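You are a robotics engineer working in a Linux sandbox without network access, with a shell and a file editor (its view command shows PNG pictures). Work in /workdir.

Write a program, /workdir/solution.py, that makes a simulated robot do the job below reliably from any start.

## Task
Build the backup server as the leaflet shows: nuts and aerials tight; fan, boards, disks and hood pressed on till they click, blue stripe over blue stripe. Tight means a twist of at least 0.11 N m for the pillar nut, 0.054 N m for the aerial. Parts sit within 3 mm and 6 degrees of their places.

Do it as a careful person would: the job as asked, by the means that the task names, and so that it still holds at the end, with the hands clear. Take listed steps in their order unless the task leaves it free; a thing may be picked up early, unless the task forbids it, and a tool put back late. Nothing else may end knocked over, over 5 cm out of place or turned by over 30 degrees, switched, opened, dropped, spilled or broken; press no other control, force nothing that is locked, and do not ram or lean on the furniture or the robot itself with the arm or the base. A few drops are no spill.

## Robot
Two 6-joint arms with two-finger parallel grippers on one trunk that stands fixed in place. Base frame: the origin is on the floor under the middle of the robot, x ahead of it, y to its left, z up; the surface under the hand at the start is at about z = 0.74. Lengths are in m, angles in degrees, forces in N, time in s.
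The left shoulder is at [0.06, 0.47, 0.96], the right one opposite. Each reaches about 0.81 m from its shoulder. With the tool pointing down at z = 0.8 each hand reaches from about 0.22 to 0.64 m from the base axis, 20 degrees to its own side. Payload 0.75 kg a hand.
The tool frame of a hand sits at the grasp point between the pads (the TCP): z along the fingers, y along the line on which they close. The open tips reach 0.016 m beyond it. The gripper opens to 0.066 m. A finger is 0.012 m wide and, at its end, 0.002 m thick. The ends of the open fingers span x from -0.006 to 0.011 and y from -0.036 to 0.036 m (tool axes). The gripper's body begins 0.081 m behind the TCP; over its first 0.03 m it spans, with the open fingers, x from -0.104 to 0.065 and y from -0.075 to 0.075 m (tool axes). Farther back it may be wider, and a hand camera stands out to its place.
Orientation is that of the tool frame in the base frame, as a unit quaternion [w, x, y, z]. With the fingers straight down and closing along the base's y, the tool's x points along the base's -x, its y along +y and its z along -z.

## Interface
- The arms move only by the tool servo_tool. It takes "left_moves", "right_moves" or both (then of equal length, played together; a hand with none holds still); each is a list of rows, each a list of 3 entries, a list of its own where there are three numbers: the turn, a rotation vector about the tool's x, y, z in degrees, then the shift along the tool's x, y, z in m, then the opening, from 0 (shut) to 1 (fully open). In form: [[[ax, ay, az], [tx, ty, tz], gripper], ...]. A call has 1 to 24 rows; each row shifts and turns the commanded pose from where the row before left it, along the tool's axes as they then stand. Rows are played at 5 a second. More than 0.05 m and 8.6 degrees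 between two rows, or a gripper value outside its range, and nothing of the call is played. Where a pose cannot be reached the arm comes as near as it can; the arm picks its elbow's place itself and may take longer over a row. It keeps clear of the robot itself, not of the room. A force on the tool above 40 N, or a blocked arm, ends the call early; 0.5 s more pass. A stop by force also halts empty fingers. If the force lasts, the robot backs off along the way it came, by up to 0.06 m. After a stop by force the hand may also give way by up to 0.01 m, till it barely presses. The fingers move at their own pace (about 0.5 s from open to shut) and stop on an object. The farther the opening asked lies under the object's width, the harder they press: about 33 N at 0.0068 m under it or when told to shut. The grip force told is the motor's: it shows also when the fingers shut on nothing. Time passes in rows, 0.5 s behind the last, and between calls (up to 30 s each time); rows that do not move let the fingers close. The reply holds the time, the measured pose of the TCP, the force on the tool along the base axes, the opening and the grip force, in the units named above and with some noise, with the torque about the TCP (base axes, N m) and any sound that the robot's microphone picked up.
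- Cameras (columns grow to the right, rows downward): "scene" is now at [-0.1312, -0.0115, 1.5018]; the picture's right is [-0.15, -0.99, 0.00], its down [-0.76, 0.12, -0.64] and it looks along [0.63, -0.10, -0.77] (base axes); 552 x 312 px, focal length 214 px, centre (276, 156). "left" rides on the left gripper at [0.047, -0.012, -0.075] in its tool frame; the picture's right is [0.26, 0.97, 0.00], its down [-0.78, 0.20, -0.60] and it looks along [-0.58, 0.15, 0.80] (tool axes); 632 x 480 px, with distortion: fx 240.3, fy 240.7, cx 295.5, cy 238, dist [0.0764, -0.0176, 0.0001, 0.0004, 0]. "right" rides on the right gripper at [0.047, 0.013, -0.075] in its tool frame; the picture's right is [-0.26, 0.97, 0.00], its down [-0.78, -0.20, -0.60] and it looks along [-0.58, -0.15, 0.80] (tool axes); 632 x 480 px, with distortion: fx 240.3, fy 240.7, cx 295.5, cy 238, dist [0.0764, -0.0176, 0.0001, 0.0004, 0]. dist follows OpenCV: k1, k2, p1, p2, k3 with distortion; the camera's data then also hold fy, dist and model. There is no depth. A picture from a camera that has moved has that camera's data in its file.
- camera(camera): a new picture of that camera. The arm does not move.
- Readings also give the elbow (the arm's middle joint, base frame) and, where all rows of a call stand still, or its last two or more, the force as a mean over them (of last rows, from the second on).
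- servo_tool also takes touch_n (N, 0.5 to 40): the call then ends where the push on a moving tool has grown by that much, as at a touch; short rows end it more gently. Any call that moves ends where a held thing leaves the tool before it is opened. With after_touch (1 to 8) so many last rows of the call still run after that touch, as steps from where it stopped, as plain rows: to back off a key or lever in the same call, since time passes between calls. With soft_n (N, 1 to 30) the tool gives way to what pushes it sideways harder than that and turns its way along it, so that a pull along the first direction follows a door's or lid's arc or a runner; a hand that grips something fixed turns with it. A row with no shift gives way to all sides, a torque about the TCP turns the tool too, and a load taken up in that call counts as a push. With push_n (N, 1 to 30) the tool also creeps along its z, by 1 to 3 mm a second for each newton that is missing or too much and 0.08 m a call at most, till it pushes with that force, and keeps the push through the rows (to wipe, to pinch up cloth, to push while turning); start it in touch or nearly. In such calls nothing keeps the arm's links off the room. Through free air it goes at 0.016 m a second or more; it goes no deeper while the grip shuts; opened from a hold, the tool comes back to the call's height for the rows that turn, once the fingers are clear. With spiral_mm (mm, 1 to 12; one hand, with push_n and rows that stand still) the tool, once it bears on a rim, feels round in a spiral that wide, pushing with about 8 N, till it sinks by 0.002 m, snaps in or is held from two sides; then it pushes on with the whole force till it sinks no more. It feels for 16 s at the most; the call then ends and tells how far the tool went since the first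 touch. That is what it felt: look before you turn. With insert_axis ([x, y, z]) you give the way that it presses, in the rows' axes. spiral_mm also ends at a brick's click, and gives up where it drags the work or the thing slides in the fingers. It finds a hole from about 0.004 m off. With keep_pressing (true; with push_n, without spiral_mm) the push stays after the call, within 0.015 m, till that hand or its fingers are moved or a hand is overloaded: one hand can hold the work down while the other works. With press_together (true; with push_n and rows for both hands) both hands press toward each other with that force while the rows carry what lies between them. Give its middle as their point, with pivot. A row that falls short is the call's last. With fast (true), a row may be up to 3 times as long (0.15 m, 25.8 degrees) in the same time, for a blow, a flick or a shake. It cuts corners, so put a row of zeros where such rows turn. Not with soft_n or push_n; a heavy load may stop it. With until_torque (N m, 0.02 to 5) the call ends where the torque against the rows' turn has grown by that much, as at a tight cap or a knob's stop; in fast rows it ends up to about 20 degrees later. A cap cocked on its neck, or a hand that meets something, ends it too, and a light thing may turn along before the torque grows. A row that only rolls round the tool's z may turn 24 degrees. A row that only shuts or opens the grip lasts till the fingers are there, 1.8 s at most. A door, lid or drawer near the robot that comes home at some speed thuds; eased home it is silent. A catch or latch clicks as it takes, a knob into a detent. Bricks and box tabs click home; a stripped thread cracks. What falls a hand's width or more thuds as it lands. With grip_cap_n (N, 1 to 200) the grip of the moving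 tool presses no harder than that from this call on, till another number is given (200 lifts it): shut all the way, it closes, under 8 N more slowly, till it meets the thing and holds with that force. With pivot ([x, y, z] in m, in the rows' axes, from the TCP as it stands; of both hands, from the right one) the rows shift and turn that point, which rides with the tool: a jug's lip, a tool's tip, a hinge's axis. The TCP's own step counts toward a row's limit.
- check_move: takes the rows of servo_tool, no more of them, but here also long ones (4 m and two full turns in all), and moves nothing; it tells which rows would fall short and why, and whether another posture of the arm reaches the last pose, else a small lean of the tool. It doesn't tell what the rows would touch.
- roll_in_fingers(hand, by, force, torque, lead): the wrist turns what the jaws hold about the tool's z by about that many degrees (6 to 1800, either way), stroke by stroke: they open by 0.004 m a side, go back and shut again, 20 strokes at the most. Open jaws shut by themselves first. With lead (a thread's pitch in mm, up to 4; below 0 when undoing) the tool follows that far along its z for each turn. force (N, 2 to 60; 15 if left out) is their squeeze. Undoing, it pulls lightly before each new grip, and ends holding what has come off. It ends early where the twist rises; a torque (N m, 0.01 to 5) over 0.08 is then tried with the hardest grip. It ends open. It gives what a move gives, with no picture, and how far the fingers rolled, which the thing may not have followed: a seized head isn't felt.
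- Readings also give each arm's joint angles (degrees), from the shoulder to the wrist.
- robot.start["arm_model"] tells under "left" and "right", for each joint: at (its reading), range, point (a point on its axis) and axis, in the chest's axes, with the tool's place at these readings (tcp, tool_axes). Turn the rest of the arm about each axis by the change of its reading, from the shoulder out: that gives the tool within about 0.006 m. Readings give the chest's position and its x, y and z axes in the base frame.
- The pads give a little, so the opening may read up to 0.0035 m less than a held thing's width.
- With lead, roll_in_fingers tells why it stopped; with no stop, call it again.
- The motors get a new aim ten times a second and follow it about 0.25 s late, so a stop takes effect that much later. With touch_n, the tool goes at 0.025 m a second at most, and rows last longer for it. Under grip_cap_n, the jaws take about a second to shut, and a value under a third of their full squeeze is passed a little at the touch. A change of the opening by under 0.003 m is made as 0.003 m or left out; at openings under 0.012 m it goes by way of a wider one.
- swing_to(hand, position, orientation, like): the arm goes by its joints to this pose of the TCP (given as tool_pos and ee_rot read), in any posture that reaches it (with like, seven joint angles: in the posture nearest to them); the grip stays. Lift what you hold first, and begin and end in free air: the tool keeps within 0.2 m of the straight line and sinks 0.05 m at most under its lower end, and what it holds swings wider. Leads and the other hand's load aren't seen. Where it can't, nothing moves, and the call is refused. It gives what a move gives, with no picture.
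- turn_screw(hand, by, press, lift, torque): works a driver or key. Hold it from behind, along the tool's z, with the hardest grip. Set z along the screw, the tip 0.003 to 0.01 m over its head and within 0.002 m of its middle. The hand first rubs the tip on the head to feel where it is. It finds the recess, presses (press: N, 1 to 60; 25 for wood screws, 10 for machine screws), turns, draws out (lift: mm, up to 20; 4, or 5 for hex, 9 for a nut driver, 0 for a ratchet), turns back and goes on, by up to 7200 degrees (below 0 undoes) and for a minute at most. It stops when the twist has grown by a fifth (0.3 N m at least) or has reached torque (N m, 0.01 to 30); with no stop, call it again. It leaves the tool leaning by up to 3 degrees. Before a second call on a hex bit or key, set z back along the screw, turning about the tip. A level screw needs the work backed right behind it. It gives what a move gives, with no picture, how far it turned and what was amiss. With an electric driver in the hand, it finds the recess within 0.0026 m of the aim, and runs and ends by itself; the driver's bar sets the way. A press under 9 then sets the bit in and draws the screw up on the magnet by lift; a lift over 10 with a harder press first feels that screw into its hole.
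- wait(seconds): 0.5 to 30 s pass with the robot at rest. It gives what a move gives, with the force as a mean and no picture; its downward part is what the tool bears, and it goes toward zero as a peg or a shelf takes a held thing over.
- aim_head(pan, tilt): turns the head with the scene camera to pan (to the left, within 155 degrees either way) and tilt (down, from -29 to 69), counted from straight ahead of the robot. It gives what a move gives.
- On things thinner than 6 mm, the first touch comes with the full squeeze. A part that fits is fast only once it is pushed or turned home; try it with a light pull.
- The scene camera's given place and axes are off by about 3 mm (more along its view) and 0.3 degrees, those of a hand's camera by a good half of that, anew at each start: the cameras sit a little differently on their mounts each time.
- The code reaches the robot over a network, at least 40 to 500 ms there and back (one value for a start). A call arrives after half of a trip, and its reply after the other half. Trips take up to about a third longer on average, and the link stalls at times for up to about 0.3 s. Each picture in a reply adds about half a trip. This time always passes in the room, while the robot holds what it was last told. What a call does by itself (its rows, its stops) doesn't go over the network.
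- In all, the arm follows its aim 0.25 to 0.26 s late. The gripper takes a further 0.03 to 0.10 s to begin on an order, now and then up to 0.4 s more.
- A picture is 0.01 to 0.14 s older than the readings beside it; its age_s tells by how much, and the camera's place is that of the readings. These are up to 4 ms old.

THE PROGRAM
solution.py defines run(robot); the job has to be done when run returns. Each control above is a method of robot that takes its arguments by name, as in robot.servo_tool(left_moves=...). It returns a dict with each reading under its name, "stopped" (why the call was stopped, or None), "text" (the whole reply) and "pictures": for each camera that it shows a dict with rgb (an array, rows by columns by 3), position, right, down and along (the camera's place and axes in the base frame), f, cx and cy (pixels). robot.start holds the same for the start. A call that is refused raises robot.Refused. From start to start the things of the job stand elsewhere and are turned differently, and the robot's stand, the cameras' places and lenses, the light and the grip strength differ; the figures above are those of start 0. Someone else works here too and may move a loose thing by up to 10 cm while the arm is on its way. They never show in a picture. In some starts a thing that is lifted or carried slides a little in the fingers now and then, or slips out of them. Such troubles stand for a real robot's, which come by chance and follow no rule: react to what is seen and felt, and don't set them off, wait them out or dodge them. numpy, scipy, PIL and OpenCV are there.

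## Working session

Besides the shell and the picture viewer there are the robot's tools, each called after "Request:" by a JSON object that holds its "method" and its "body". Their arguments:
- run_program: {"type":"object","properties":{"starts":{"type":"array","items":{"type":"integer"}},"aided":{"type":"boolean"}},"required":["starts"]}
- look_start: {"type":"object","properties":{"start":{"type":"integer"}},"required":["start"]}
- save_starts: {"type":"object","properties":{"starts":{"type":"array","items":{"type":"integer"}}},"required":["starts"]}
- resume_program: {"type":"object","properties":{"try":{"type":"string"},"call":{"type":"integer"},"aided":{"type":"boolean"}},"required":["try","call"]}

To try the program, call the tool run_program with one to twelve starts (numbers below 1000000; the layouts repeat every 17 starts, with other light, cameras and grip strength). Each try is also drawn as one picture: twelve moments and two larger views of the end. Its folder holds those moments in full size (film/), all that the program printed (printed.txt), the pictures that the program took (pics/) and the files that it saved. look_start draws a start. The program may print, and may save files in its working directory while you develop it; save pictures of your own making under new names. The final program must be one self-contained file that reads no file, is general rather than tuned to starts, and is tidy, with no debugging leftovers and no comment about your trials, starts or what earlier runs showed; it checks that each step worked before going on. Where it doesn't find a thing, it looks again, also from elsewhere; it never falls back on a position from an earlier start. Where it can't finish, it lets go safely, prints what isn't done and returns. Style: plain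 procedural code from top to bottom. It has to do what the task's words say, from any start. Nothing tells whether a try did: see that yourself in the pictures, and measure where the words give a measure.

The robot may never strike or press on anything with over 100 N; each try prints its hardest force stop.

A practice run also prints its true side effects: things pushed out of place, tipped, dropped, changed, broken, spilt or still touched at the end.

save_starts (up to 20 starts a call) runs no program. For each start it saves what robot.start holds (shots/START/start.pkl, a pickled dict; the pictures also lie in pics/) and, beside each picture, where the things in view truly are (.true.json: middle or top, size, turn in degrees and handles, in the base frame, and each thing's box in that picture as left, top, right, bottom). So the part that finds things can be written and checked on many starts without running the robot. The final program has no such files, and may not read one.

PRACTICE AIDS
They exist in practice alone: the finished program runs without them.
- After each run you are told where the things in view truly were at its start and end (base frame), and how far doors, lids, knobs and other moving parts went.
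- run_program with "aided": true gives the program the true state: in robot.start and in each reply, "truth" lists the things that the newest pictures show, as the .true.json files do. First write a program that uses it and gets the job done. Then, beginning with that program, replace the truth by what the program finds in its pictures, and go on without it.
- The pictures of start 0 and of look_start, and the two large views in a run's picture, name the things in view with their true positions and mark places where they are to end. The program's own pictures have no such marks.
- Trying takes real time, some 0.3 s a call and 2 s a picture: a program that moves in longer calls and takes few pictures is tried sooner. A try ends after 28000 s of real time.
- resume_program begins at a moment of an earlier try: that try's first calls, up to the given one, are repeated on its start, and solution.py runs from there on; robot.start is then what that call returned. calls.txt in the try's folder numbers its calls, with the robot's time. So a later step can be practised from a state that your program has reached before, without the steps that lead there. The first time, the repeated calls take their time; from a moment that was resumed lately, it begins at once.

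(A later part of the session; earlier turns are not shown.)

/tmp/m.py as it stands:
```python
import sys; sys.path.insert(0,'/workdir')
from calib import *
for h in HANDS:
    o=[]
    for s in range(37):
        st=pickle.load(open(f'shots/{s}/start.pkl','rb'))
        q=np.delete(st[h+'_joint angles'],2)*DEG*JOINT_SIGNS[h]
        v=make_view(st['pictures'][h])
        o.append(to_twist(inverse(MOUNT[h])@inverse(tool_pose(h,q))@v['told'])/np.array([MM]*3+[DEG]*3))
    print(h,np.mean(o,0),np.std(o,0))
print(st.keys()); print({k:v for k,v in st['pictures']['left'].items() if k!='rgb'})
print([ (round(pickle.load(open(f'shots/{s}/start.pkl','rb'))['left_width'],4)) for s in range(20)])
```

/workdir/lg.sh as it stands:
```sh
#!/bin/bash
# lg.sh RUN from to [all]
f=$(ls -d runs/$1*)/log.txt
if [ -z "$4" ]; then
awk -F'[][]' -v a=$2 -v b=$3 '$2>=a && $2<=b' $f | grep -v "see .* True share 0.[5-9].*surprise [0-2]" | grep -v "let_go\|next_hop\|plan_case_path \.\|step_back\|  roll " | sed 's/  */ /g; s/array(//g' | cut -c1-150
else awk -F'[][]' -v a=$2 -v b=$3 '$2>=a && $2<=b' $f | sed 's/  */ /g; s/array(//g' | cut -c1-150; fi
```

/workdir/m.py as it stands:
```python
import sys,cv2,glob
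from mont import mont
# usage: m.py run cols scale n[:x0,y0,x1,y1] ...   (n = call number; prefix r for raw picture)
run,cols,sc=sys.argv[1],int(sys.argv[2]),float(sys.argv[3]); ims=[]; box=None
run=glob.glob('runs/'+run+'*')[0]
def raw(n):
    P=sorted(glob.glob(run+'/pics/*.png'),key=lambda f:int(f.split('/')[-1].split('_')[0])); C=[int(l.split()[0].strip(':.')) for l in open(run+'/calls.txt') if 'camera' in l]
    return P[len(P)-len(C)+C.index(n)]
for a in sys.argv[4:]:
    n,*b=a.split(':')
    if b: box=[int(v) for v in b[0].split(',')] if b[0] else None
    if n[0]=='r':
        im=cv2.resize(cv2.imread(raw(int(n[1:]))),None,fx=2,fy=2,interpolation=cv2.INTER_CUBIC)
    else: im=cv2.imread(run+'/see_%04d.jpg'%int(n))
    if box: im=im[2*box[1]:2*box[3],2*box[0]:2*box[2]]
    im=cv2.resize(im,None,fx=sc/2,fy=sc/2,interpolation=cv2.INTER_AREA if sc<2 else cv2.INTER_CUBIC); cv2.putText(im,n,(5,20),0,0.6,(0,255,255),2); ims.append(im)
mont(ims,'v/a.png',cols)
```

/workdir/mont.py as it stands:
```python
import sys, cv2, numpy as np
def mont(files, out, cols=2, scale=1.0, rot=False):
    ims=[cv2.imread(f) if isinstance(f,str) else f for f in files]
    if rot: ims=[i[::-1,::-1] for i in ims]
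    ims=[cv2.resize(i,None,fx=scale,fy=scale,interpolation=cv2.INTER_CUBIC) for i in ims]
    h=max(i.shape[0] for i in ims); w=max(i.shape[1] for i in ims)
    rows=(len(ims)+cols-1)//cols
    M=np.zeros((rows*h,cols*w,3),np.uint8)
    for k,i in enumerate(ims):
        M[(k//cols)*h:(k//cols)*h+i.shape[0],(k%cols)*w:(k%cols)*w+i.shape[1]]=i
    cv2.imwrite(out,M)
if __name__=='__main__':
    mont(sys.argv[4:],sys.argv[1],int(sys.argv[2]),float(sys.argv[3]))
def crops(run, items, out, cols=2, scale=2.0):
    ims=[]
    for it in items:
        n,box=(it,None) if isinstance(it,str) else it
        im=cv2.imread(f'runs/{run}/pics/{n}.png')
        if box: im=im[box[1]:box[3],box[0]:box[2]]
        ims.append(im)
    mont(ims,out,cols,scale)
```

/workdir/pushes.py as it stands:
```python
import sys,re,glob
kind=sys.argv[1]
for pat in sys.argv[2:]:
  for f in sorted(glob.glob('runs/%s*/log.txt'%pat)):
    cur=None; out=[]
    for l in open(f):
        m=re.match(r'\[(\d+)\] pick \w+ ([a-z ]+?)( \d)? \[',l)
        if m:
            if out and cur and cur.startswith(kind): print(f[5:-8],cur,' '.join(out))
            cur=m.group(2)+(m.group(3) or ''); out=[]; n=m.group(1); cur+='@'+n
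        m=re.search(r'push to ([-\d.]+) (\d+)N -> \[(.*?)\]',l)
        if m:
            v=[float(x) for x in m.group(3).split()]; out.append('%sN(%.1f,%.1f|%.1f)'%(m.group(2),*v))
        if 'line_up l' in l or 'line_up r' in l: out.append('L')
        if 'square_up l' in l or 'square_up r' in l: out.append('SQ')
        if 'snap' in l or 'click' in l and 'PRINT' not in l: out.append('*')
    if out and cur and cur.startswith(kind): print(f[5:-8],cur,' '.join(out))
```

```bash
cd /workdir && python3 m.py 047_start51 2 1.0 661 && cp v/a.png v/b.png && python3 m.py 047_start54 2 1.0 666 780 && python3 -c "
import cv2,numpy as np
a=cv2.imread('v/a.png'); b=cv2.imread('v/b.png'); cv2.imwrite('v/a.png',np.vstack([a,b]))"; cat src/30_vision.py
```

```text
# ---------------------------------------------------------------- pictures

# Shadows change brightness but not colour, so a change of colour counts for more.
COLOUR_FIRST = (1.8 * np.eye(3) - 1.1 / 3).astype(np.float32)


def make_view(picture):
    image = cv2.GaussianBlur(picture["rgb"].astype(np.float32), (0, 0), 0.6)
    axes = Rotation.from_matrix(np.array([picture["right"], picture["down"], picture["along"]]).T).as_matrix()
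    return dict(rgb=picture["rgb"], image=image, told=frame(axes, picture["position"]),
                focal=np.array([picture["f"], picture.get("fy", picture["f"])]),
                centre=np.array([picture["cx"], picture["cy"]]), dist=np.array(picture.get("dist", [0.0] * 5), float),
                gain=np.percentile(image[::4, ::4].reshape(-1, 3), 88, axis=0) / LOOKS["table"][0])


def project(view, points):
    """Pixels of points that are given in the camera's frame."""
    k1, k2, p1, p2, k3 = view["dist"]
    depth = np.maximum(points[..., 2], 1e-3)
    x, y = points[..., 0] / depth, points[..., 1] / depth
    r2 = np.minimum(x * x + y * y, 3.5)
    scale = 1 + r2 * (k1 + r2 * (k2 + r2 * k3))
    return np.stack([x * scale + 2 * p1 * x * y + p2 * (r2 + 2 * x * x),
                     y * scale + 2 * p2 * x * y + p1 * (r2 + 2 * y * y)], -1) * view["focal"] + view["centre"]


def in_picture(view, pixels, margin=3):
    rows, columns = view["image"].shape[:2]
    return ((pixels >= margin) & (pixels < np.array([columns, rows]) - 1 - margin)).all(-1)


def sample(image, pixels):
    pixels = np.clip(pixels, -1e4, 1e4).astype(np.float32)
    return cv2.remap(image, pixels[..., 0], pixels[..., 1], cv2.INTER_LINEAR, borderMode=cv2.BORDER_REPLICATE)


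def cast(rays, bodies, up):
    """What rays from the camera meet first: depth, colour and how far that may stray.

    bodies: (shape, pose in the camera's frame). up: the vertical in the camera's frame.
    """
    depth = np.full(len(rays), np.inf)
    colour = np.tile(np.array(LOOKS["table"][0], float), (len(rays), 1))
    stray = np.full(len(rays), float(LOOKS["table"][2]))
    for shape, pose in bodies:
        eye = inverse(pose)[:3, 3]
        ways = rays @ pose[:3, :3]
        ways[np.abs(ways) < 1e-9] = 1e-9
        a, b = (shape["low"] - eye) / ways, (shape["high"] - eye) / ways
        near = np.flatnonzero(np.maximum(np.minimum(a, b).max(1), 0) < np.maximum(a, b).min(1))
        if not len(near):
            continue
        normals = shape["planes"][:, :3].astype(np.float32)
        facing = ways[near].astype(np.float32) @ normals.T
        facing[np.abs(facing) < 1e-9] = 1e-9
        reach = -(normals @ eye + shape["planes"][:, 3]).astype(np.float32) / facing
        entries = np.where(facing < 0, reach, -np.inf)
        enter = np.maximum.reduceat(entries, shape["first"], axis=1)
        leave = np.minimum.reduceat(np.where(facing > 0, reach, np.inf), shape["first"], axis=1)
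        enter[(enter > leave) | (enter < 0)] = np.inf
        solid, hit = enter.argmin(1), enter.min(1)
        first = hit < depth[near]
        face = (entries[first] == hit[first, None]).argmax(1)
        level = np.clip(normals[face] @ (up @ pose[:3, :3]), 0, 1)[:, None]
        looks = shape["looks"][solid[first]]
        depth[near[first]] = hit[first]
        colour[near[first]] = looks[:, :3] * level + looks[:, 3:6] * (1 - level)
        stray[near[first]] = looks[:, 6]
    return depth, colour, stray


def visible_edges(view, shape, pose, bodies, up, spacing=4.0, most=500):
    """Edge points of a shape that the picture should show, with the change of colour across each."""
    points, steps, owner = [shape["points"]], [shape["steps"]], [shape["owner"]]
    for i, solid in enumerate(shape["solids"]):
        if solid["seen"] and solid["taper"] is not None:
            outline = rod_outline(solid, inverse(pose)[:3, 3])
            points, steps, owner = points + [outline[0]], steps + [outline[1]], owner + [np.full(len(outline[0]), i)]
    points, steps, owner = np.vstack(points), np.vstack(steps), np.concatenate(owner)
    seen = apply(pose, points)
    pixels = project(view, seen)
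    length = norm(project(view, apply(pose, points + steps)) - pixels)
    length *= in_picture(view, pixels) & (seen[:, 2] > 0.015)
    density = shape["seen"][owner]
    share = np.minimum(length / max(spacing, length @ density / (5 * most)), 1) * density
    keep = np.flatnonzero(np.diff(np.floor(np.cumsum(share)), prepend=0) > 0)
    rays = seen[keep] / seen[keep, 2:]
    clear = cast(rays, bodies, up)[0] > seen[keep, 2] - 0.4 * MM
    keep, rays = keep[clear], rays[clear]
    way = steps[keep] @ pose[:3, :3].T
    way = unit(way - rays * way[:, 2:])
    aside = np.c_[-way[:, 1], way[:, 0], np.zeros(len(way))] / view["focal"][0]
    depth, colour, stray = (v.reshape(4, len(keep), *v.shape[1:]) for v in
                            cast(np.vstack([rays + aside * d for d in (-0.6, 0.6, -2, 2)]), bodies, up))
    sharp, wide, stray = colour[1] - colour[0], colour[3] - colour[2], np.hypot(stray[0], stray[1])
    change = (sharp + wide) / 2
    good = (norm(sharp) > 22) & (norm(change) > 22) & ((sharp * wide).sum(1) > 0.3 * norm(sharp) ** 2)
    good &= depth[:2].min(0) > seen[keep, 2] * 0.96
    good &= depth[2:].min(0) > seen[keep, 2] * 0.85
    keep = keep[good]
    return dict(points=points[keep], steps=steps[keep], owner=owner[keep], change=change[good] * view["gain"],
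                signed=norm(change[good]) > 1.9 * stray[good])


def edge_pixels(view, edges, pose):
    pixels = project(view, apply(pose, edges["points"]))
    way = unit(project(view, apply(pose, edges["points"] + 0.2 * edges["steps"])) - pixels)
    return pixels, np.c_[-way[:, 1], way[:, 0]]


def edge_answer(edges, slope):
    """How well colour slopes (edge, trial, rgb) agree with the change expected at each edge; 1 is in full."""
    change, slope = edges["change"] @ COLOUR_FIRST, slope @ COLOUR_FIRST
    size = norm(change)[:, None]
    along = np.einsum("etc,ec->et", slope, change) / size
    along = np.where(edges["signed"][:, None], along, np.abs(along))
    return np.maximum(along, 0) ** 2 / (norm(slope) + 1e-6) / (0.075 * size + 4)


def find_edges(view, edges, pose, reach):
    """Adds to `edges` the best few places across each at which the picture shows such a change."""
    pixels, normals = edge_pixels(view, edges, pose)
    offsets = np.arange(-reach - 1, reach + 1.01, 0.5)
    line = pixels[:, None] + offsets[:, None] * normals[:, None]
    way = np.c_[normals[:, 1], -normals[:, 0]][:, None]
    profile = sum(sample(view["image"], line + way * d) for d in (-1.0, 0.0, 1.0)) / 3
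    answer = edge_answer(edges, profile[:, 2:] - profile[:, :-2])
    left, middle, right = answer[:, :-2], answer[:, 1:-1], answer[:, 2:]
    peaks = np.where((middle > left) & (middle >= right) & (middle > 0.25), middle, 0)
    places = offsets[2:-2] + 0.25 * (left - right) / np.minimum(left + right - 2 * middle, -1e-6)
    best = np.argsort(-peaks, axis=1)[:, :4]
    strength = np.take_along_axis(peaks, best, 1)
    edges.update(pixels=pixels, normals=normals, places=np.take_along_axis(places, best, 1),
                 strength=np.tanh(strength) * np.sqrt(strength / (strength[:, :1] + 1e-9)))


def edge_misfit(view, edges, pose, width):
    """Each edge's distance to its likeliest match, its weight, and how a twist of the shape changes that distance."""
    seen = apply(pose, edges["points"])
    pixels = project(view, seen)
    gaps = edges["places"] - ((pixels - edges["pixels"]) * edges["normals"]).sum(1)[:, None]
    weights = edges["strength"] / (1 + (gaps / width) ** 2) ** 2
    best = weights.argmax(1)[:, None]
    slope = np.stack([((project(view, seen + axis * 1e-5) - pixels) * edges["normals"]).sum(1) / 1e-5
                      for axis in pose[:3, :3].T], 1)
    return (np.take_along_axis(gaps, best, 1)[:, 0], np.take_along_axis(weights, best, 1)[:, 0],
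            np.c_[slope, np.cross(edges["points"], slope)])


def slopes(view):
    """Colour slopes along the columns and the rows, smoothed for a coarse search."""
    if "slopes" not in view:
        smooth = cv2.GaussianBlur(view["image"], (0, 0), 0.9)
        view["slopes"] = [cv2.Sobel(smooth, cv2.CV_32F, dx, 1 - dx, scale=0.18) for dx in (1, 0)]
    return view["slopes"]


def score_poses(view, edges, poses, most=130):
    """For each pose of the shape, the share of its edges that the picture bears out."""
    edges = {key: value[::max(1, len(value) // most)] for key, value in edges.items()}
    scores = []
    for batch in np.array_split(np.asarray(poses, np.float32), len(poses) // 1500 + 1):
        seen = np.einsum("tij,ej->eti", batch[:, :3, :3], edges["points"], optimize=True) + batch[:, :3, 3]
        pixels = project(view, seen)
        way = np.einsum("tij,ej->eti", batch[:, :3, :3], edges["steps"], optimize=True)
        way = unit(way[..., :2] - seen[..., :2] * way[..., 2:] / seen[..., 2:])
        across, down = (sample(slope, pixels) for slope in slopes(view))
        answer = edge_answer(edges, down * way[..., :1] - across * way[..., 1:])
        scores.append((np.tanh(answer) * in_picture(view, pixels)).mean(0))
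    return np.concatenate(scores)


def moved_poses(pose, twists):
    steps = np.tile(np.eye(4), (len(twists), 1, 1))
    steps[:, :3, :3] = Rotation.from_rotvec(twists[:, 3:]).as_matrix()
    steps[:, :3, 3] = twists[:, :3]
    return pose @ steps


def likely_twists(view, edges, pose, doubt, count=4):
    """Tries a grid over the three ways in which the doubt moves the edges most, and gives the best few twists."""
    values, vectors = np.linalg.eigh(doubt)
    root = vectors * np.sqrt(np.maximum(values, 0))
    pixels, normals = edge_pixels(view, edges, pose)
    effect = np.stack([((project(view, apply(pose @ from_twist(way * 0.01), edges["points"])) - pixels) * normals).sum(1)
                       for way in root.T], 1) * 100
    sizes, ways = np.linalg.svd(effect / np.sqrt(len(effect)), full_matrices=False)[1:]
    pitch = max(1.3, (np.prod(np.maximum(6 * sizes[:3], 1.3)) / 9000) ** (1 / 3))
    axes = [np.arange(-int(3 * size / pitch), int(3 * size / pitch) + 1) * pitch for size in sizes[:3]]
    grid = np.stack(np.meshgrid(*axes), -1).reshape(-1, 3)
    grid = grid[norm(grid / sizes[:3]) <= 3.01]
    twists = (grid / sizes[:3]) @ ways[:3] @ root.T
    scores = score_poses(view, edges, moved_poses(pose, twists)) - 0.004 * norm(grid / sizes[:3]) ** 2
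    best = []
    while len(best) < count and scores.max() > (0.8 * top if best else -1):
        i = scores.argmax()
        top = top if best else scores[i]
        best.append(twists[i])
        scores[norm(grid - grid[i]) < 2.2 * pitch] = -1
    return best


def settle_twist(view, edges, pose, twist, trust, reach):
    """Pulls the shape's edges onto the picture's. Gives the twist, what the picture says about it, and the share found."""
    find_edges(view, edges, pose @ from_twist(twist), reach)
    worth = min(1.0, 150 / len(edges["points"])) / 0.7 ** 2
    for width in [w for w in (4, 3, 2, 1.5, 1.2, 1, 1) if w < reach]:
        gaps, weights, slope = edge_misfit(view, edges, pose @ from_twist(twist), width)
        told = slope.T @ (slope * weights[:, None]) * worth
        twist = twist + np.linalg.solve(told + trust, slope.T @ (weights * gaps) * worth - trust @ twist)
    return twist, told, weights.mean()


def fit_shape(view, shape, pose, doubt, bodies, up):
    """Finds a shape near `pose` (camera frame), with `doubt` the covariance of the twist that takes it to the truth."""
    edges = visible_edges(view, shape, pose, bodies + [(shape, pose)], up, spacing=3.0)
    if len(edges["points"]) < 12:
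        return None
    trust = np.linalg.inv(doubt)
    trials = [settle_twist(view, dict(edges), pose, twist, trust, 5) for twist in likely_twists(view, edges, pose, doubt)]
    twist = max(trials, key=lambda t: t[2] - 0.003 * t[0] @ trust @ t[0])[0]
    found = pose @ from_twist(twist)
    edges = visible_edges(view, shape, found, bodies + [(shape, found)], up, spacing=3.0)
    if len(edges["points"]) < 12:
        return None
    twist, told, share = settle_twist(view, edges, pose, twist, trust, 3)
    return dict(twist=twist, told=told, trust=trust, share=share, edges=edges, pose=pose @ from_twist(twist),
                surprise=np.sqrt(twist @ trust @ twist))
```

View /workdir/v/a.png

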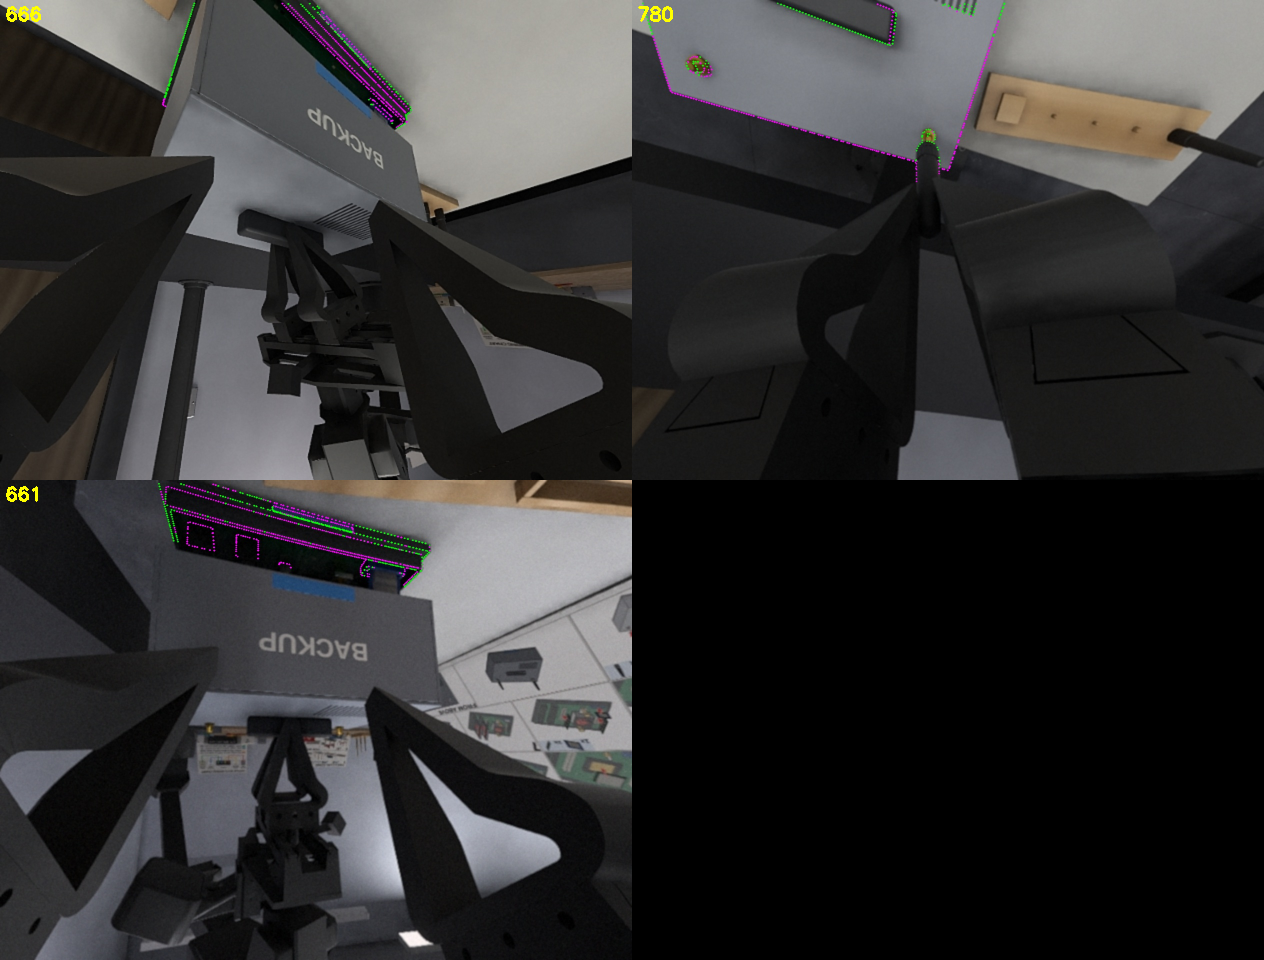

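```bash
cd /workdir && python3 pushes.py hood 03 04 | cut -c1-500; python3 pushes.py heat 045 047 | grep " L " | cut -c1-300;  python3 pushes.py fan 045 047 | grep " L " | cut -c1-300; python3 pushes.py proc 045 047 | grep " L " | cut -c1-300; sed -n 1,122p src/20_shapes.py
```

```text
037_start11 hood@799 L *
042_start0 hood@1020 L 2N(-0.3,-11.9|12.3) 2N(-4.4,-0.4|6.5) * 3N(-2.3,2.0|0.0)
042_start1 hood@610 L 2N(0.3,0.5|12.4) 2N(1.0,-1.1|4.8) 3N(-1.5,-0.4|4.3) 3N(-1.9,-0.3|3.4) 3N(-1.4,-0.5|3.7) 5N(-1.8,-0.2|3.2) 8N(-1.0,0.1|4.0) 2N(1.6,-0.2|2.7) 3N(0.2,-0.2|2.8) 3N(-0.7,0.1|2.0) 9N(0.7,0.4|2.5) 14N(-0.2,0.6|1.8) 19N(0.4,1.6|2.0) * 24N(-0.3,1.5|0.7)
042_start2 hood@1037 L 2N(2.1,-0.3|8.7) 3N(2.7,-0.5|9.0) 3N(3.2,-0.6|9.0) 3N(3.4,-0.5|9.0) 5N(4.6,-0.8|8.9) 8N(3.9,-0.5|8.9) 2N(-0.5,0.7|8.7) 3N(0.5,1.1|8.5) 3N(2.2,0.5|8.4) 3N(2.7,0.2|8.7) 5N(2.5,0.3|8.6) 8N(0.6,1.0|8.2) 2N(-0.0,9.5|12.4) 2N(-0.3,9.4|8.3) 3N(1.3,10.3|6.4) 3N(2.1,10.1|6.3) 3N(2.0,10.2|6.6) 5N(1.6,10.6|6.6) 8N(1.7,10.4|6.2) 2N(-2.9,9.9|7.7) 3N(-2.4,10.7|6.5) 3N(2.0,10.8|6.1) 3N(0.2,10.9|6.2) 5N(0.4,11.4|6.3) 8N(-0.2,11.1|6.4) 2N(-1.0,9.6|7.1) 3N(-0.0,10.1|6.6) 3N(3.2,9.5|6.4) 3N(
047_start51 hood@641 L L L L L L L L
047_start54 hood@645 L L L L L 0N(0.2,0.9|11.8) 0N(0.9,1.1|9.8) 3N(1.4,2.0|3.2) 9N(1.3,1.2|2.5) 14N(1.2,0.9|2.5) 19N(-1.1,2.1|2.7) 24N(0.8,1.0|2.1) * 29N(0.5,0.7|1.3)
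045_start1 heat sink@215 L 0N(0.8,0.8|6.7) 3N(1.0,1.4|-0.2) 5N(0.1,0.7|-0.5)
045_start2 heat sink@139 L 0N(-0.5,0.5|8.3) 3N(-0.3,0.2|2.0) 5N(0.0,-0.1|-0.7)
045_start3 heat sink@177 L 0N(-0.7,-0.4|8.0) 3N(-1.4,-0.4|0.6) 5N(-1.2,-1.3|-0.3)
045_start5 heat sink@224 L 0N(1.3,-1.0|9.8) 0N(-0.5,0.4|9.7) 0N(0.5,0.4|8.8) 3N(0.2,1.0|-0.0) 5N(-0.1,1.2|-0.4)
047_start51 heat sink@162 L 0N(0.0,0.0|8.2) 3N(0.6,-0.3|0.2) 5N(-1.4,1.4|-0.4)
047_start53 heat sink@136 L 0N(0.1,-0.9|9.1) 3N(0.8,-1.2|1.9) 5N(-0.3,-0.6|-0.3)
047_start54 heat sink@201 L 0N(1.2,0.3|5.7) 3N(1.2,0.3|-0.3) 5N(0.3,0.2|0.2)
047_start55 heat sink@87 L 0N(-0.8,0.1|7.3) 3N(0.4,0.5|-0.4) 5N(0.4,0.5|-0.6)
047_start51 fan@460 L 0N(0.3,-0.3|1.0) 9N(-0.0,0.3|0.8) 14N(-0.2,0.4|0.4) 19N(0.2,-0.2|0.6) * 24N(0.0,0.2|-0.8)
047_start53 fan@384 L 0N(-0.2,-0.2|2.0) 9N(-0.5,0.4|1.0) 14N(-0.4,0.4|0.9) * 19N(-0.4,0.4|-0.0)
047_start54 fan@470 L 0N(-0.7,0.3|0.9) 9N(-0.8,0.6|0.8) 14N(-1.1,0.5|0.6) * 19N(-0.8,0.0|-0.4)
047_start55 fan@350 L 0N(-0.2,0.0|1.0) 9N(-0.3,-0.0|0.7) 14N(-0.2,-0.0|0.7) 19N(-0.2,0.1|0.7) * 24N(-0.1,0.1|-0.3)
045_start1 processor@150 L 0N(1.5,-1.0|3.2) 0N(-0.2,0.3|1.7) 5N(1.0,-0.8|0.4)
045_start2 processor@115 L 0N(-0.1,-0.6|0.7) 5N(-0.1,-0.6|-0.8)
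045_start3 processor@129 L 0N(1.0,0.4|1.5) 5N(0.4,0.1|1.3)
045_start5 processor@201 L 0N(0.1,-1.0|0.9) 5N(1.0,0.1|0.9)
047_start51 processor@129 L 0N(-0.9,-2.3|3.3) 0N(-0.2,0.9|2.7) 0N(0.3,1.0|3.0) L 0N(0.0,-0.3|1.7) 5N(-0.2,-0.9|1.6)
047_start53 processor@111 L 0N(0.2,-0.2|1.5) 5N(0.7,-0.4|1.6)
047_start54 processor@177 L 0N(1.5,0.1|0.2) 5N(1.5,-0.0|0.2)
047_start55 processor@63 L 0N(1.0,0.7|0.6) 5N(0.4,0.6|0.3)


# ---------------------------------------------------------------- solids

# Colour of a face that looks up, colour of one that looks sideways, and how far its brightness may stray.
LOOKS = {
    "table": ((175, 177, 170), (175, 177, 170), 25),
    "black": ((52, 52, 52), (20, 20, 20), 8),
    "board": ((38, 92, 58), (25, 70, 38), 8),
    "dark": ((22, 22, 22), (15, 15, 15), 5),
    "gold": ((195, 160, 70), (195, 160, 70), 10),
    "white": ((195, 193, 175), (75, 78, 62), 10),
    "blue": ((45, 72, 125), (18, 38, 68), 5),
    "red": ((150, 42, 42), (105, 25, 25), 10),
    "wood": ((180, 142, 98), (110, 80, 48), 10),
    "hood": ((122, 130, 143), (58, 58, 60), 10),
    "grey": ((78, 78, 78), (26, 26, 26), 8),
    "brass": ((165, 130, 35), (135, 105, 20), 30),
    "steel": ((190, 190, 190), (115, 115, 112), 60),
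    "lid": ((205, 205, 205), (40, 80, 52), 30),
    "azure": ((70, 100, 170), (30, 45, 90), 8),
    "fins": ((60, 60, 60), (105, 105, 102), 50),
    "chip": ((45, 42, 40), (45, 38, 30), 10),
    "green": ((62, 135, 90), (25, 70, 38), 12),
    "finger": ((22, 22, 22), (22, 22, 22), 10),
}


def block(x, y, half_x, half_y, z0, z1, look, seen=1.0):
    """A box, in mm. `seen` is the share of its edges to look for; with 0 it only hides what lies behind it."""
    return [dict(middle=np.array([x, y, (z0 + z1) / 2]) * MM, half=np.array([half_x, half_y, (z1 - z0) / 2]) * MM,
                 look=look, seen=seen, taper=None)]


def rod(x, y, radius, z0, z1, look, seen=1.0, taper=1.0):
    return [dict(block(x, y, radius, radius, z0, z1, look, seen)[0], taper=taper)]


def fence(x, y, half_x, half_y, wall, z0, z1, look):
    """Four walls round a rectangle with these outer measures."""
    return [solid for s in (-1, 1) for solid in
            block(x + s * (half_x - wall / 2), y, wall / 2, half_y, z0, z1, look)
            + block(x, y + s * (half_y - wall / 2), half_x - wall, wall / 2, z0, z1, look)]


def circle(count):
    angles = np.arange(count) * 2 * np.pi / count
    return np.c_[np.cos(angles), np.sin(angles), np.zeros(count)]


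def solid_corners(solid):
    if "corners" in solid:
        return solid["corners"]
    if solid["taper"] is None:
        corners = np.array([[x, y, z] for x in (-1, 1) for y in (-1, 1) for z in (-1, 1)])
    else:
        corners = np.r_[circle(14) - Z, circle(14) * solid["taper"] + Z]
    return solid["middle"] + corners * solid["half"]


def solid_edges(solid):
    """Points along the edges of a solid, and the step from each to the next."""
    if not solid["seen"]:
        return np.zeros((0, 3)), np.zeros((0, 3))
    half, points, steps = solid["half"], [], []
    if solid["taper"] is None:
        for a, b, c in ((0, 1, 2), (1, 2, 0), (2, 0, 1)):
            count = int(2 * half[a] / (1.5 * MM))
            along = np.outer((np.arange(count) + 0.5) * 2 / max(count, 1) - 1, np.eye(3)[a])
            for side in (np.eye(3)[b] * i + np.eye(3)[c] * j for i in (-1, 1) for j in (-1, 1)):
                points.append(along + side)
                steps.append(np.tile(np.eye(3)[a] * 2 / max(count, 1), (count, 1)))
    else:
        ring = circle(max(12, int(2 * np.pi * half[0] / (1.5 * MM))))
        for size, end in ((1.0, -Z), (solid["taper"], Z)):
            points.append(ring * size + end)
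            steps.append(np.cross(Z, ring) * size * 2 * np.pi / len(ring))
    return solid["middle"] + np.vstack(points) * half, np.vstack(steps) * half


def rod_outline(solid, eye):
    """Points along the two outlines of a rod, as seen from `eye`."""
    middle, half = solid["middle"], solid["half"]
    count = int(2 * half[2] / (1.5 * MM))
    apart = (eye - middle) / half
    slope, mean = (solid["taper"] - 1) / 2, (solid["taper"] + 1) / 2
    cosine = (mean + slope * apart[2]) / max(norm(apart[:2]), 1e-9)
    if count == 0 or abs(cosine) > 0.9:
        return np.zeros((0, 3)), np.zeros((0, 3))
    height = np.tile((np.arange(count) + 0.5) * 2 / count - 1, 2)[:, None]
    angle = np.arctan2(apart[1], apart[0]) + np.repeat([-1, 1], count) * np.arccos(cosine)
    out = np.c_[np.cos(angle), np.sin(angle), np.zeros(2 * count)]
    return middle + (out * (mean + slope * height) + Z * height) * half, (out * slope + Z) * half * 2 / count


def make_shape(solids):
    planes = [np.unique(ConvexHull(solid_corners(s)).equations.round(7), axis=0) for s in solids]
    edges = [solid_edges(s) for s in solids]
    corners = np.vstack([solid_corners(s) for s in solids])
    return dict(solids=solids, planes=np.vstack(planes), first=np.cumsum([0] + [len(p) for p in planes])[:-1],
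                points=np.vstack([e[0] for e in edges]), steps=np.vstack([e[1] for e in edges]),
                owner=np.concatenate([np.full(len(e[0]), i) for i, e in enumerate(edges)]),
                looks=np.array([np.hstack(LOOKS[s["look"]]) for s in solids], float),
                seen=np.array([s["seen"] for s in solids], float), low=corners.min(0), high=corners.max(0))


def hull(corners, look):
    """A convex solid round these corners (mm) that only hides things."""
    return [dict(corners=np.array(corners, float) * MM, look=look, seen=0, taper=None)]


def finger_shape(side):
    """A finger in the tool's axes, with its pad in the plane y = 0."""
    wedge = [(9, -0.3, 17.3), (-2.4, -0.3, 17.3), (9, 1.5, 17.3), (25.5, 1, -42), (21, 30, -45),
             (-24, 5, -45), (-22, 30, -45), (-15, -0.3, -56)]
    base = [(x, y, z) for y in (3.5, 26) for x, z in ((23, -40.5), (28.5, -45), (29.5, -51), (23, -72), (-25, -72), (-25, -45))]
    return make_shape([s for part in (wedge, base) for s in hull(np.array(part) * (1, side, 1), "finger")])


FINGERS = {side: finger_shape(side) for side in (-1, 1)}
HAND_BODY = make_shape(block(0, 0, 30, 80, -111, -79, "finger", 0) + block(-21, 0, 88, 30, -130, -75, "finger", 0)
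                       + block(0, 0, 45, 45, -250, -111, "finger", 0))
```

```bash
cd /workdir && for f in runs/04[2357]*/log.txt; do grep -B1 -E "BUILT (processor|heat)" $f | grep -E "see (proc|heat)" | cut -c1-100; done; ./lg.sh 042_start2 1037 1075 all | grep -E "WATCH|held|push" | cut -c1-130 | head -12; ./lg.sh 042_start0 1020 1060 all | grep -E "WATCH|held|push" | cut -c1-130
```

```text
[360]    see processor True share 0.91 n 79 surprise 1.1 [-0.3 -0.2 -1.3 -1.2  0.6 -0.2]
[391]    see heat sink True share 0.72 n 593 surprise 0.5 [ 0.1  0.6 -0.5  0.2 -0.1  0. ]
[183]    see processor True share 0.86 n 106 surprise 1.2 [-0.2 -0.5 -1.5 -0.1  1.  -0.5]
[204]    see heat sink True share 0.80 n 584 surprise 0.6 [-0.4 -0.7 -0.5  0.1 -0.1 -0.2]
[177]    see processor True share 0.88 n 93 surprise 1.5 [-0.8  0.1 -1.5  1.2  1.7  0.2]
[204]    see heat sink True share 0.79 n 589 surprise 0.8 [ 0.7 -0.8 -0.6  0.3  0.3 -0. ]
[232]    see processor True share 0.60 n 194 surprise 0.7 [ 0.5  0.4 -0.7  0.2 -0.1  0.6]
[240]    see processor True share 0.74 n 161 surprise 1.6 [-0.6  0.5 -1.4  1.2  2.   0.5]
[267]    see heat sink True share 0.63 n 587 surprise 1.2 [-0.7  1.6 -0.1  0.  -0.2 -0. ]
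[256]    see processor True share 0.72 n 131 surprise 1.0 [-0.4 -0.6 -1.1  0.1  1.   0. ]
[284]    see heat sink True share 0.75 n 590 surprise 0.9 [ 0.6 -1.1 -0.6 -0.2 -0.2  0. ]
[183]    see processor True share 0.59 n 158 surprise 1.0 [-0.5  0.4 -0.8  1.5  0.2 -0.3]
[241]    see heat sink True share 0.71 n 579 surprise 1.5 [-0.1  2.2 -0.3  0.7 -0.2  0.1]
[139]    see processor True share 0.95 n 81 surprise 1.4 [-0.2  0.  -1.3  1.3  1.7  0.4]
[164]    see heat sink True share 0.78 n 600 surprise 0.4 [ 0.1 -0.1 -0.6  0.2  0.1  0.2]
[155]    see processor True share 0.61 n 178 surprise 0.4 [-0.1  0.1 -0.6 -0.   0.   0.1]
[200]    see heat sink True share 0.72 n 593 surprise 0.9 [-0.9 -0.9 -0.2  0.3 -0.2 -0. ]
[224]    see processor True share 0.74 n 137 surprise 1.0 [ 0.2 -0.6 -1.2 -0.2  1.1  0.1]
[256]    see heat sink True share 0.74 n 587 surprise 0.7 [-0.7  0.6 -0.6 -0.2 -0.2 -0. ]
[162]    see processor True share 0.72 n 163 surprise 1.1 [-0.3  0.3 -1.   0.4 -1.7 -0. ]
[188]    see heat sink True share 0.73 n 584 surprise 0.8 [-0.9  0.8 -0.2  0.3 -0.1 -0.1]
[136]    see processor True share 0.63 n 187 surprise 1.1 [-0.8 -0.1 -0.7 -0.2  1.8 -0.1]
[161]    see heat sink True share 0.67 n 603 surprise 0.7 [ 0.9  0.5 -0.3  0.4  0.1 -0. ]
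[201]    see processor True share 0.87 n 101 surprise 1.4 [ 0.7  0.1 -1.7 -0.6 -1.2 -0. ]
[226]    see heat sink True share 0.73 n 605 surprise 0.6 [ 0.2  0.5 -0.6  0.2 -0.2 -0.3]
[87]    see processor True share 0.62 n 153 surprise 0.6 [-0.1  0.2 -0.8  0.   0.5 -0.2]
[112]    see heat sink True share 0.70 n 591 surprise 0.6 [ 0.5  0.4 -0.6  0.1 -0.1  0.2]
[1062] push to 9.6 2N -> [ 2.1 -0.3 8.7] [-0. -0.5 0.2] F [1.5 2.5 8.7] T [-0.04 0.28 0.2 ] w 15.6 sq 30
[1063] push to 3.7 3N -> [ 2.7 -0.5 9. ] [ 0.1 -0.3 0.1] F [-5.9 -9.8 6.8] T [-0.04 0.02 0.24] w 15.6 sq 30
[1064] push to 4.0 3N -> [ 3.2 -0.6 9. ] [-0. -0.4 -0.1] F [ -5.3 -10.2 7.4] T [0.08 0.21 0.28] w 15.6 sq 30
[1065] push to 4.0 3N -> [ 3.4 -0.5 9. ] [ 0.3 -0.3 -0.1] F [-6.4 -9.6 5.4] T [ 0.19 0.16 -0.03] w 15.6 sq 30
[1066] push to 4.0 5N -> [ 4.6 -0.8 8.9] [ 0.2 -0.7 0. ] F [-2.4 -6.7 10.2] T [ 0.39 -0.22 0.07] w 15.6 sq 30
[1067] push to 3.9 8N -> [ 3.9 -0.5 8.9] [ 0.4 -0.1 -0.3] F [-0.9 -4. 11.8] T [ 0.04 -0.1 0.02] w 15.6 sq 30
[1069] push to 9.6 2N -> [-0.5 0.7 8.7] [-0. -0.4 0.1] F [ 4.3 6.3 -3.7] T [ 0.19 -0.28 0. ] w 15.6 sq 30
[1070] push to 3.7 3N -> [0.5 1.1 8.5] [ 0.1 -0.4 -0.1] F [ -6.5 -11.1 5.8] T [ 0.03 -0.02 0.14] w 15.6 sq 30
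[1071] push to 3.5 3N -> [2.2 0.5 8.4] [ 0.5 -0.6 -0.2] F [ 0.1 -1.3 7.2] T [-0.24 0.28 0.11] w 15.6 sq 30
[1072] push to 3.4 3N -> [2.7 0.2 8.7] [-0. -0.8 -0.1] F [-4. -7.8 4.9] T [ 0.16 -0.18 -0.01] w 15.6 sq 30
[1073] push to 3.7 5N -> [2.5 0.3 8.6] [ 0.2 -0.6 -0.1] F [1.2 0.3 7.7] T [ 0.24 -0.27 0.09] w 15.6 sq 30
[1074] push to 3.6 8N -> [0.6 1. 8.2] [ 0.3 -0.3 -0.1] F [ 2.4 2.2 11.6] T [ 0.26 -0.3 -0.02] w 15.6 sq 30
[1044] push to 9.6 2N -> [ -0.3 -11.9 12.3] [-1.6 0.5 0.1] F [ 0.3 3.2 25.5] T [-0.91 0.39 -0.05] w 16.0 sq 34
[1046] push to 9.6 2N -> [-4.4 -0.4 6.5] [-0.6 0.4 -0.3] F [ 4.7 5.8 -4. ] T [-0.31 0.11 0.08] w 15.8 sq 34
[1047] push to 1.5 3N -> [-2.3 2. 0. ] [ 1.1 -0.6 -0.1] F [ -8.4 -12.2 21.1] T [-0.52 0.01 -0.15] w 15.6 sq 33
```

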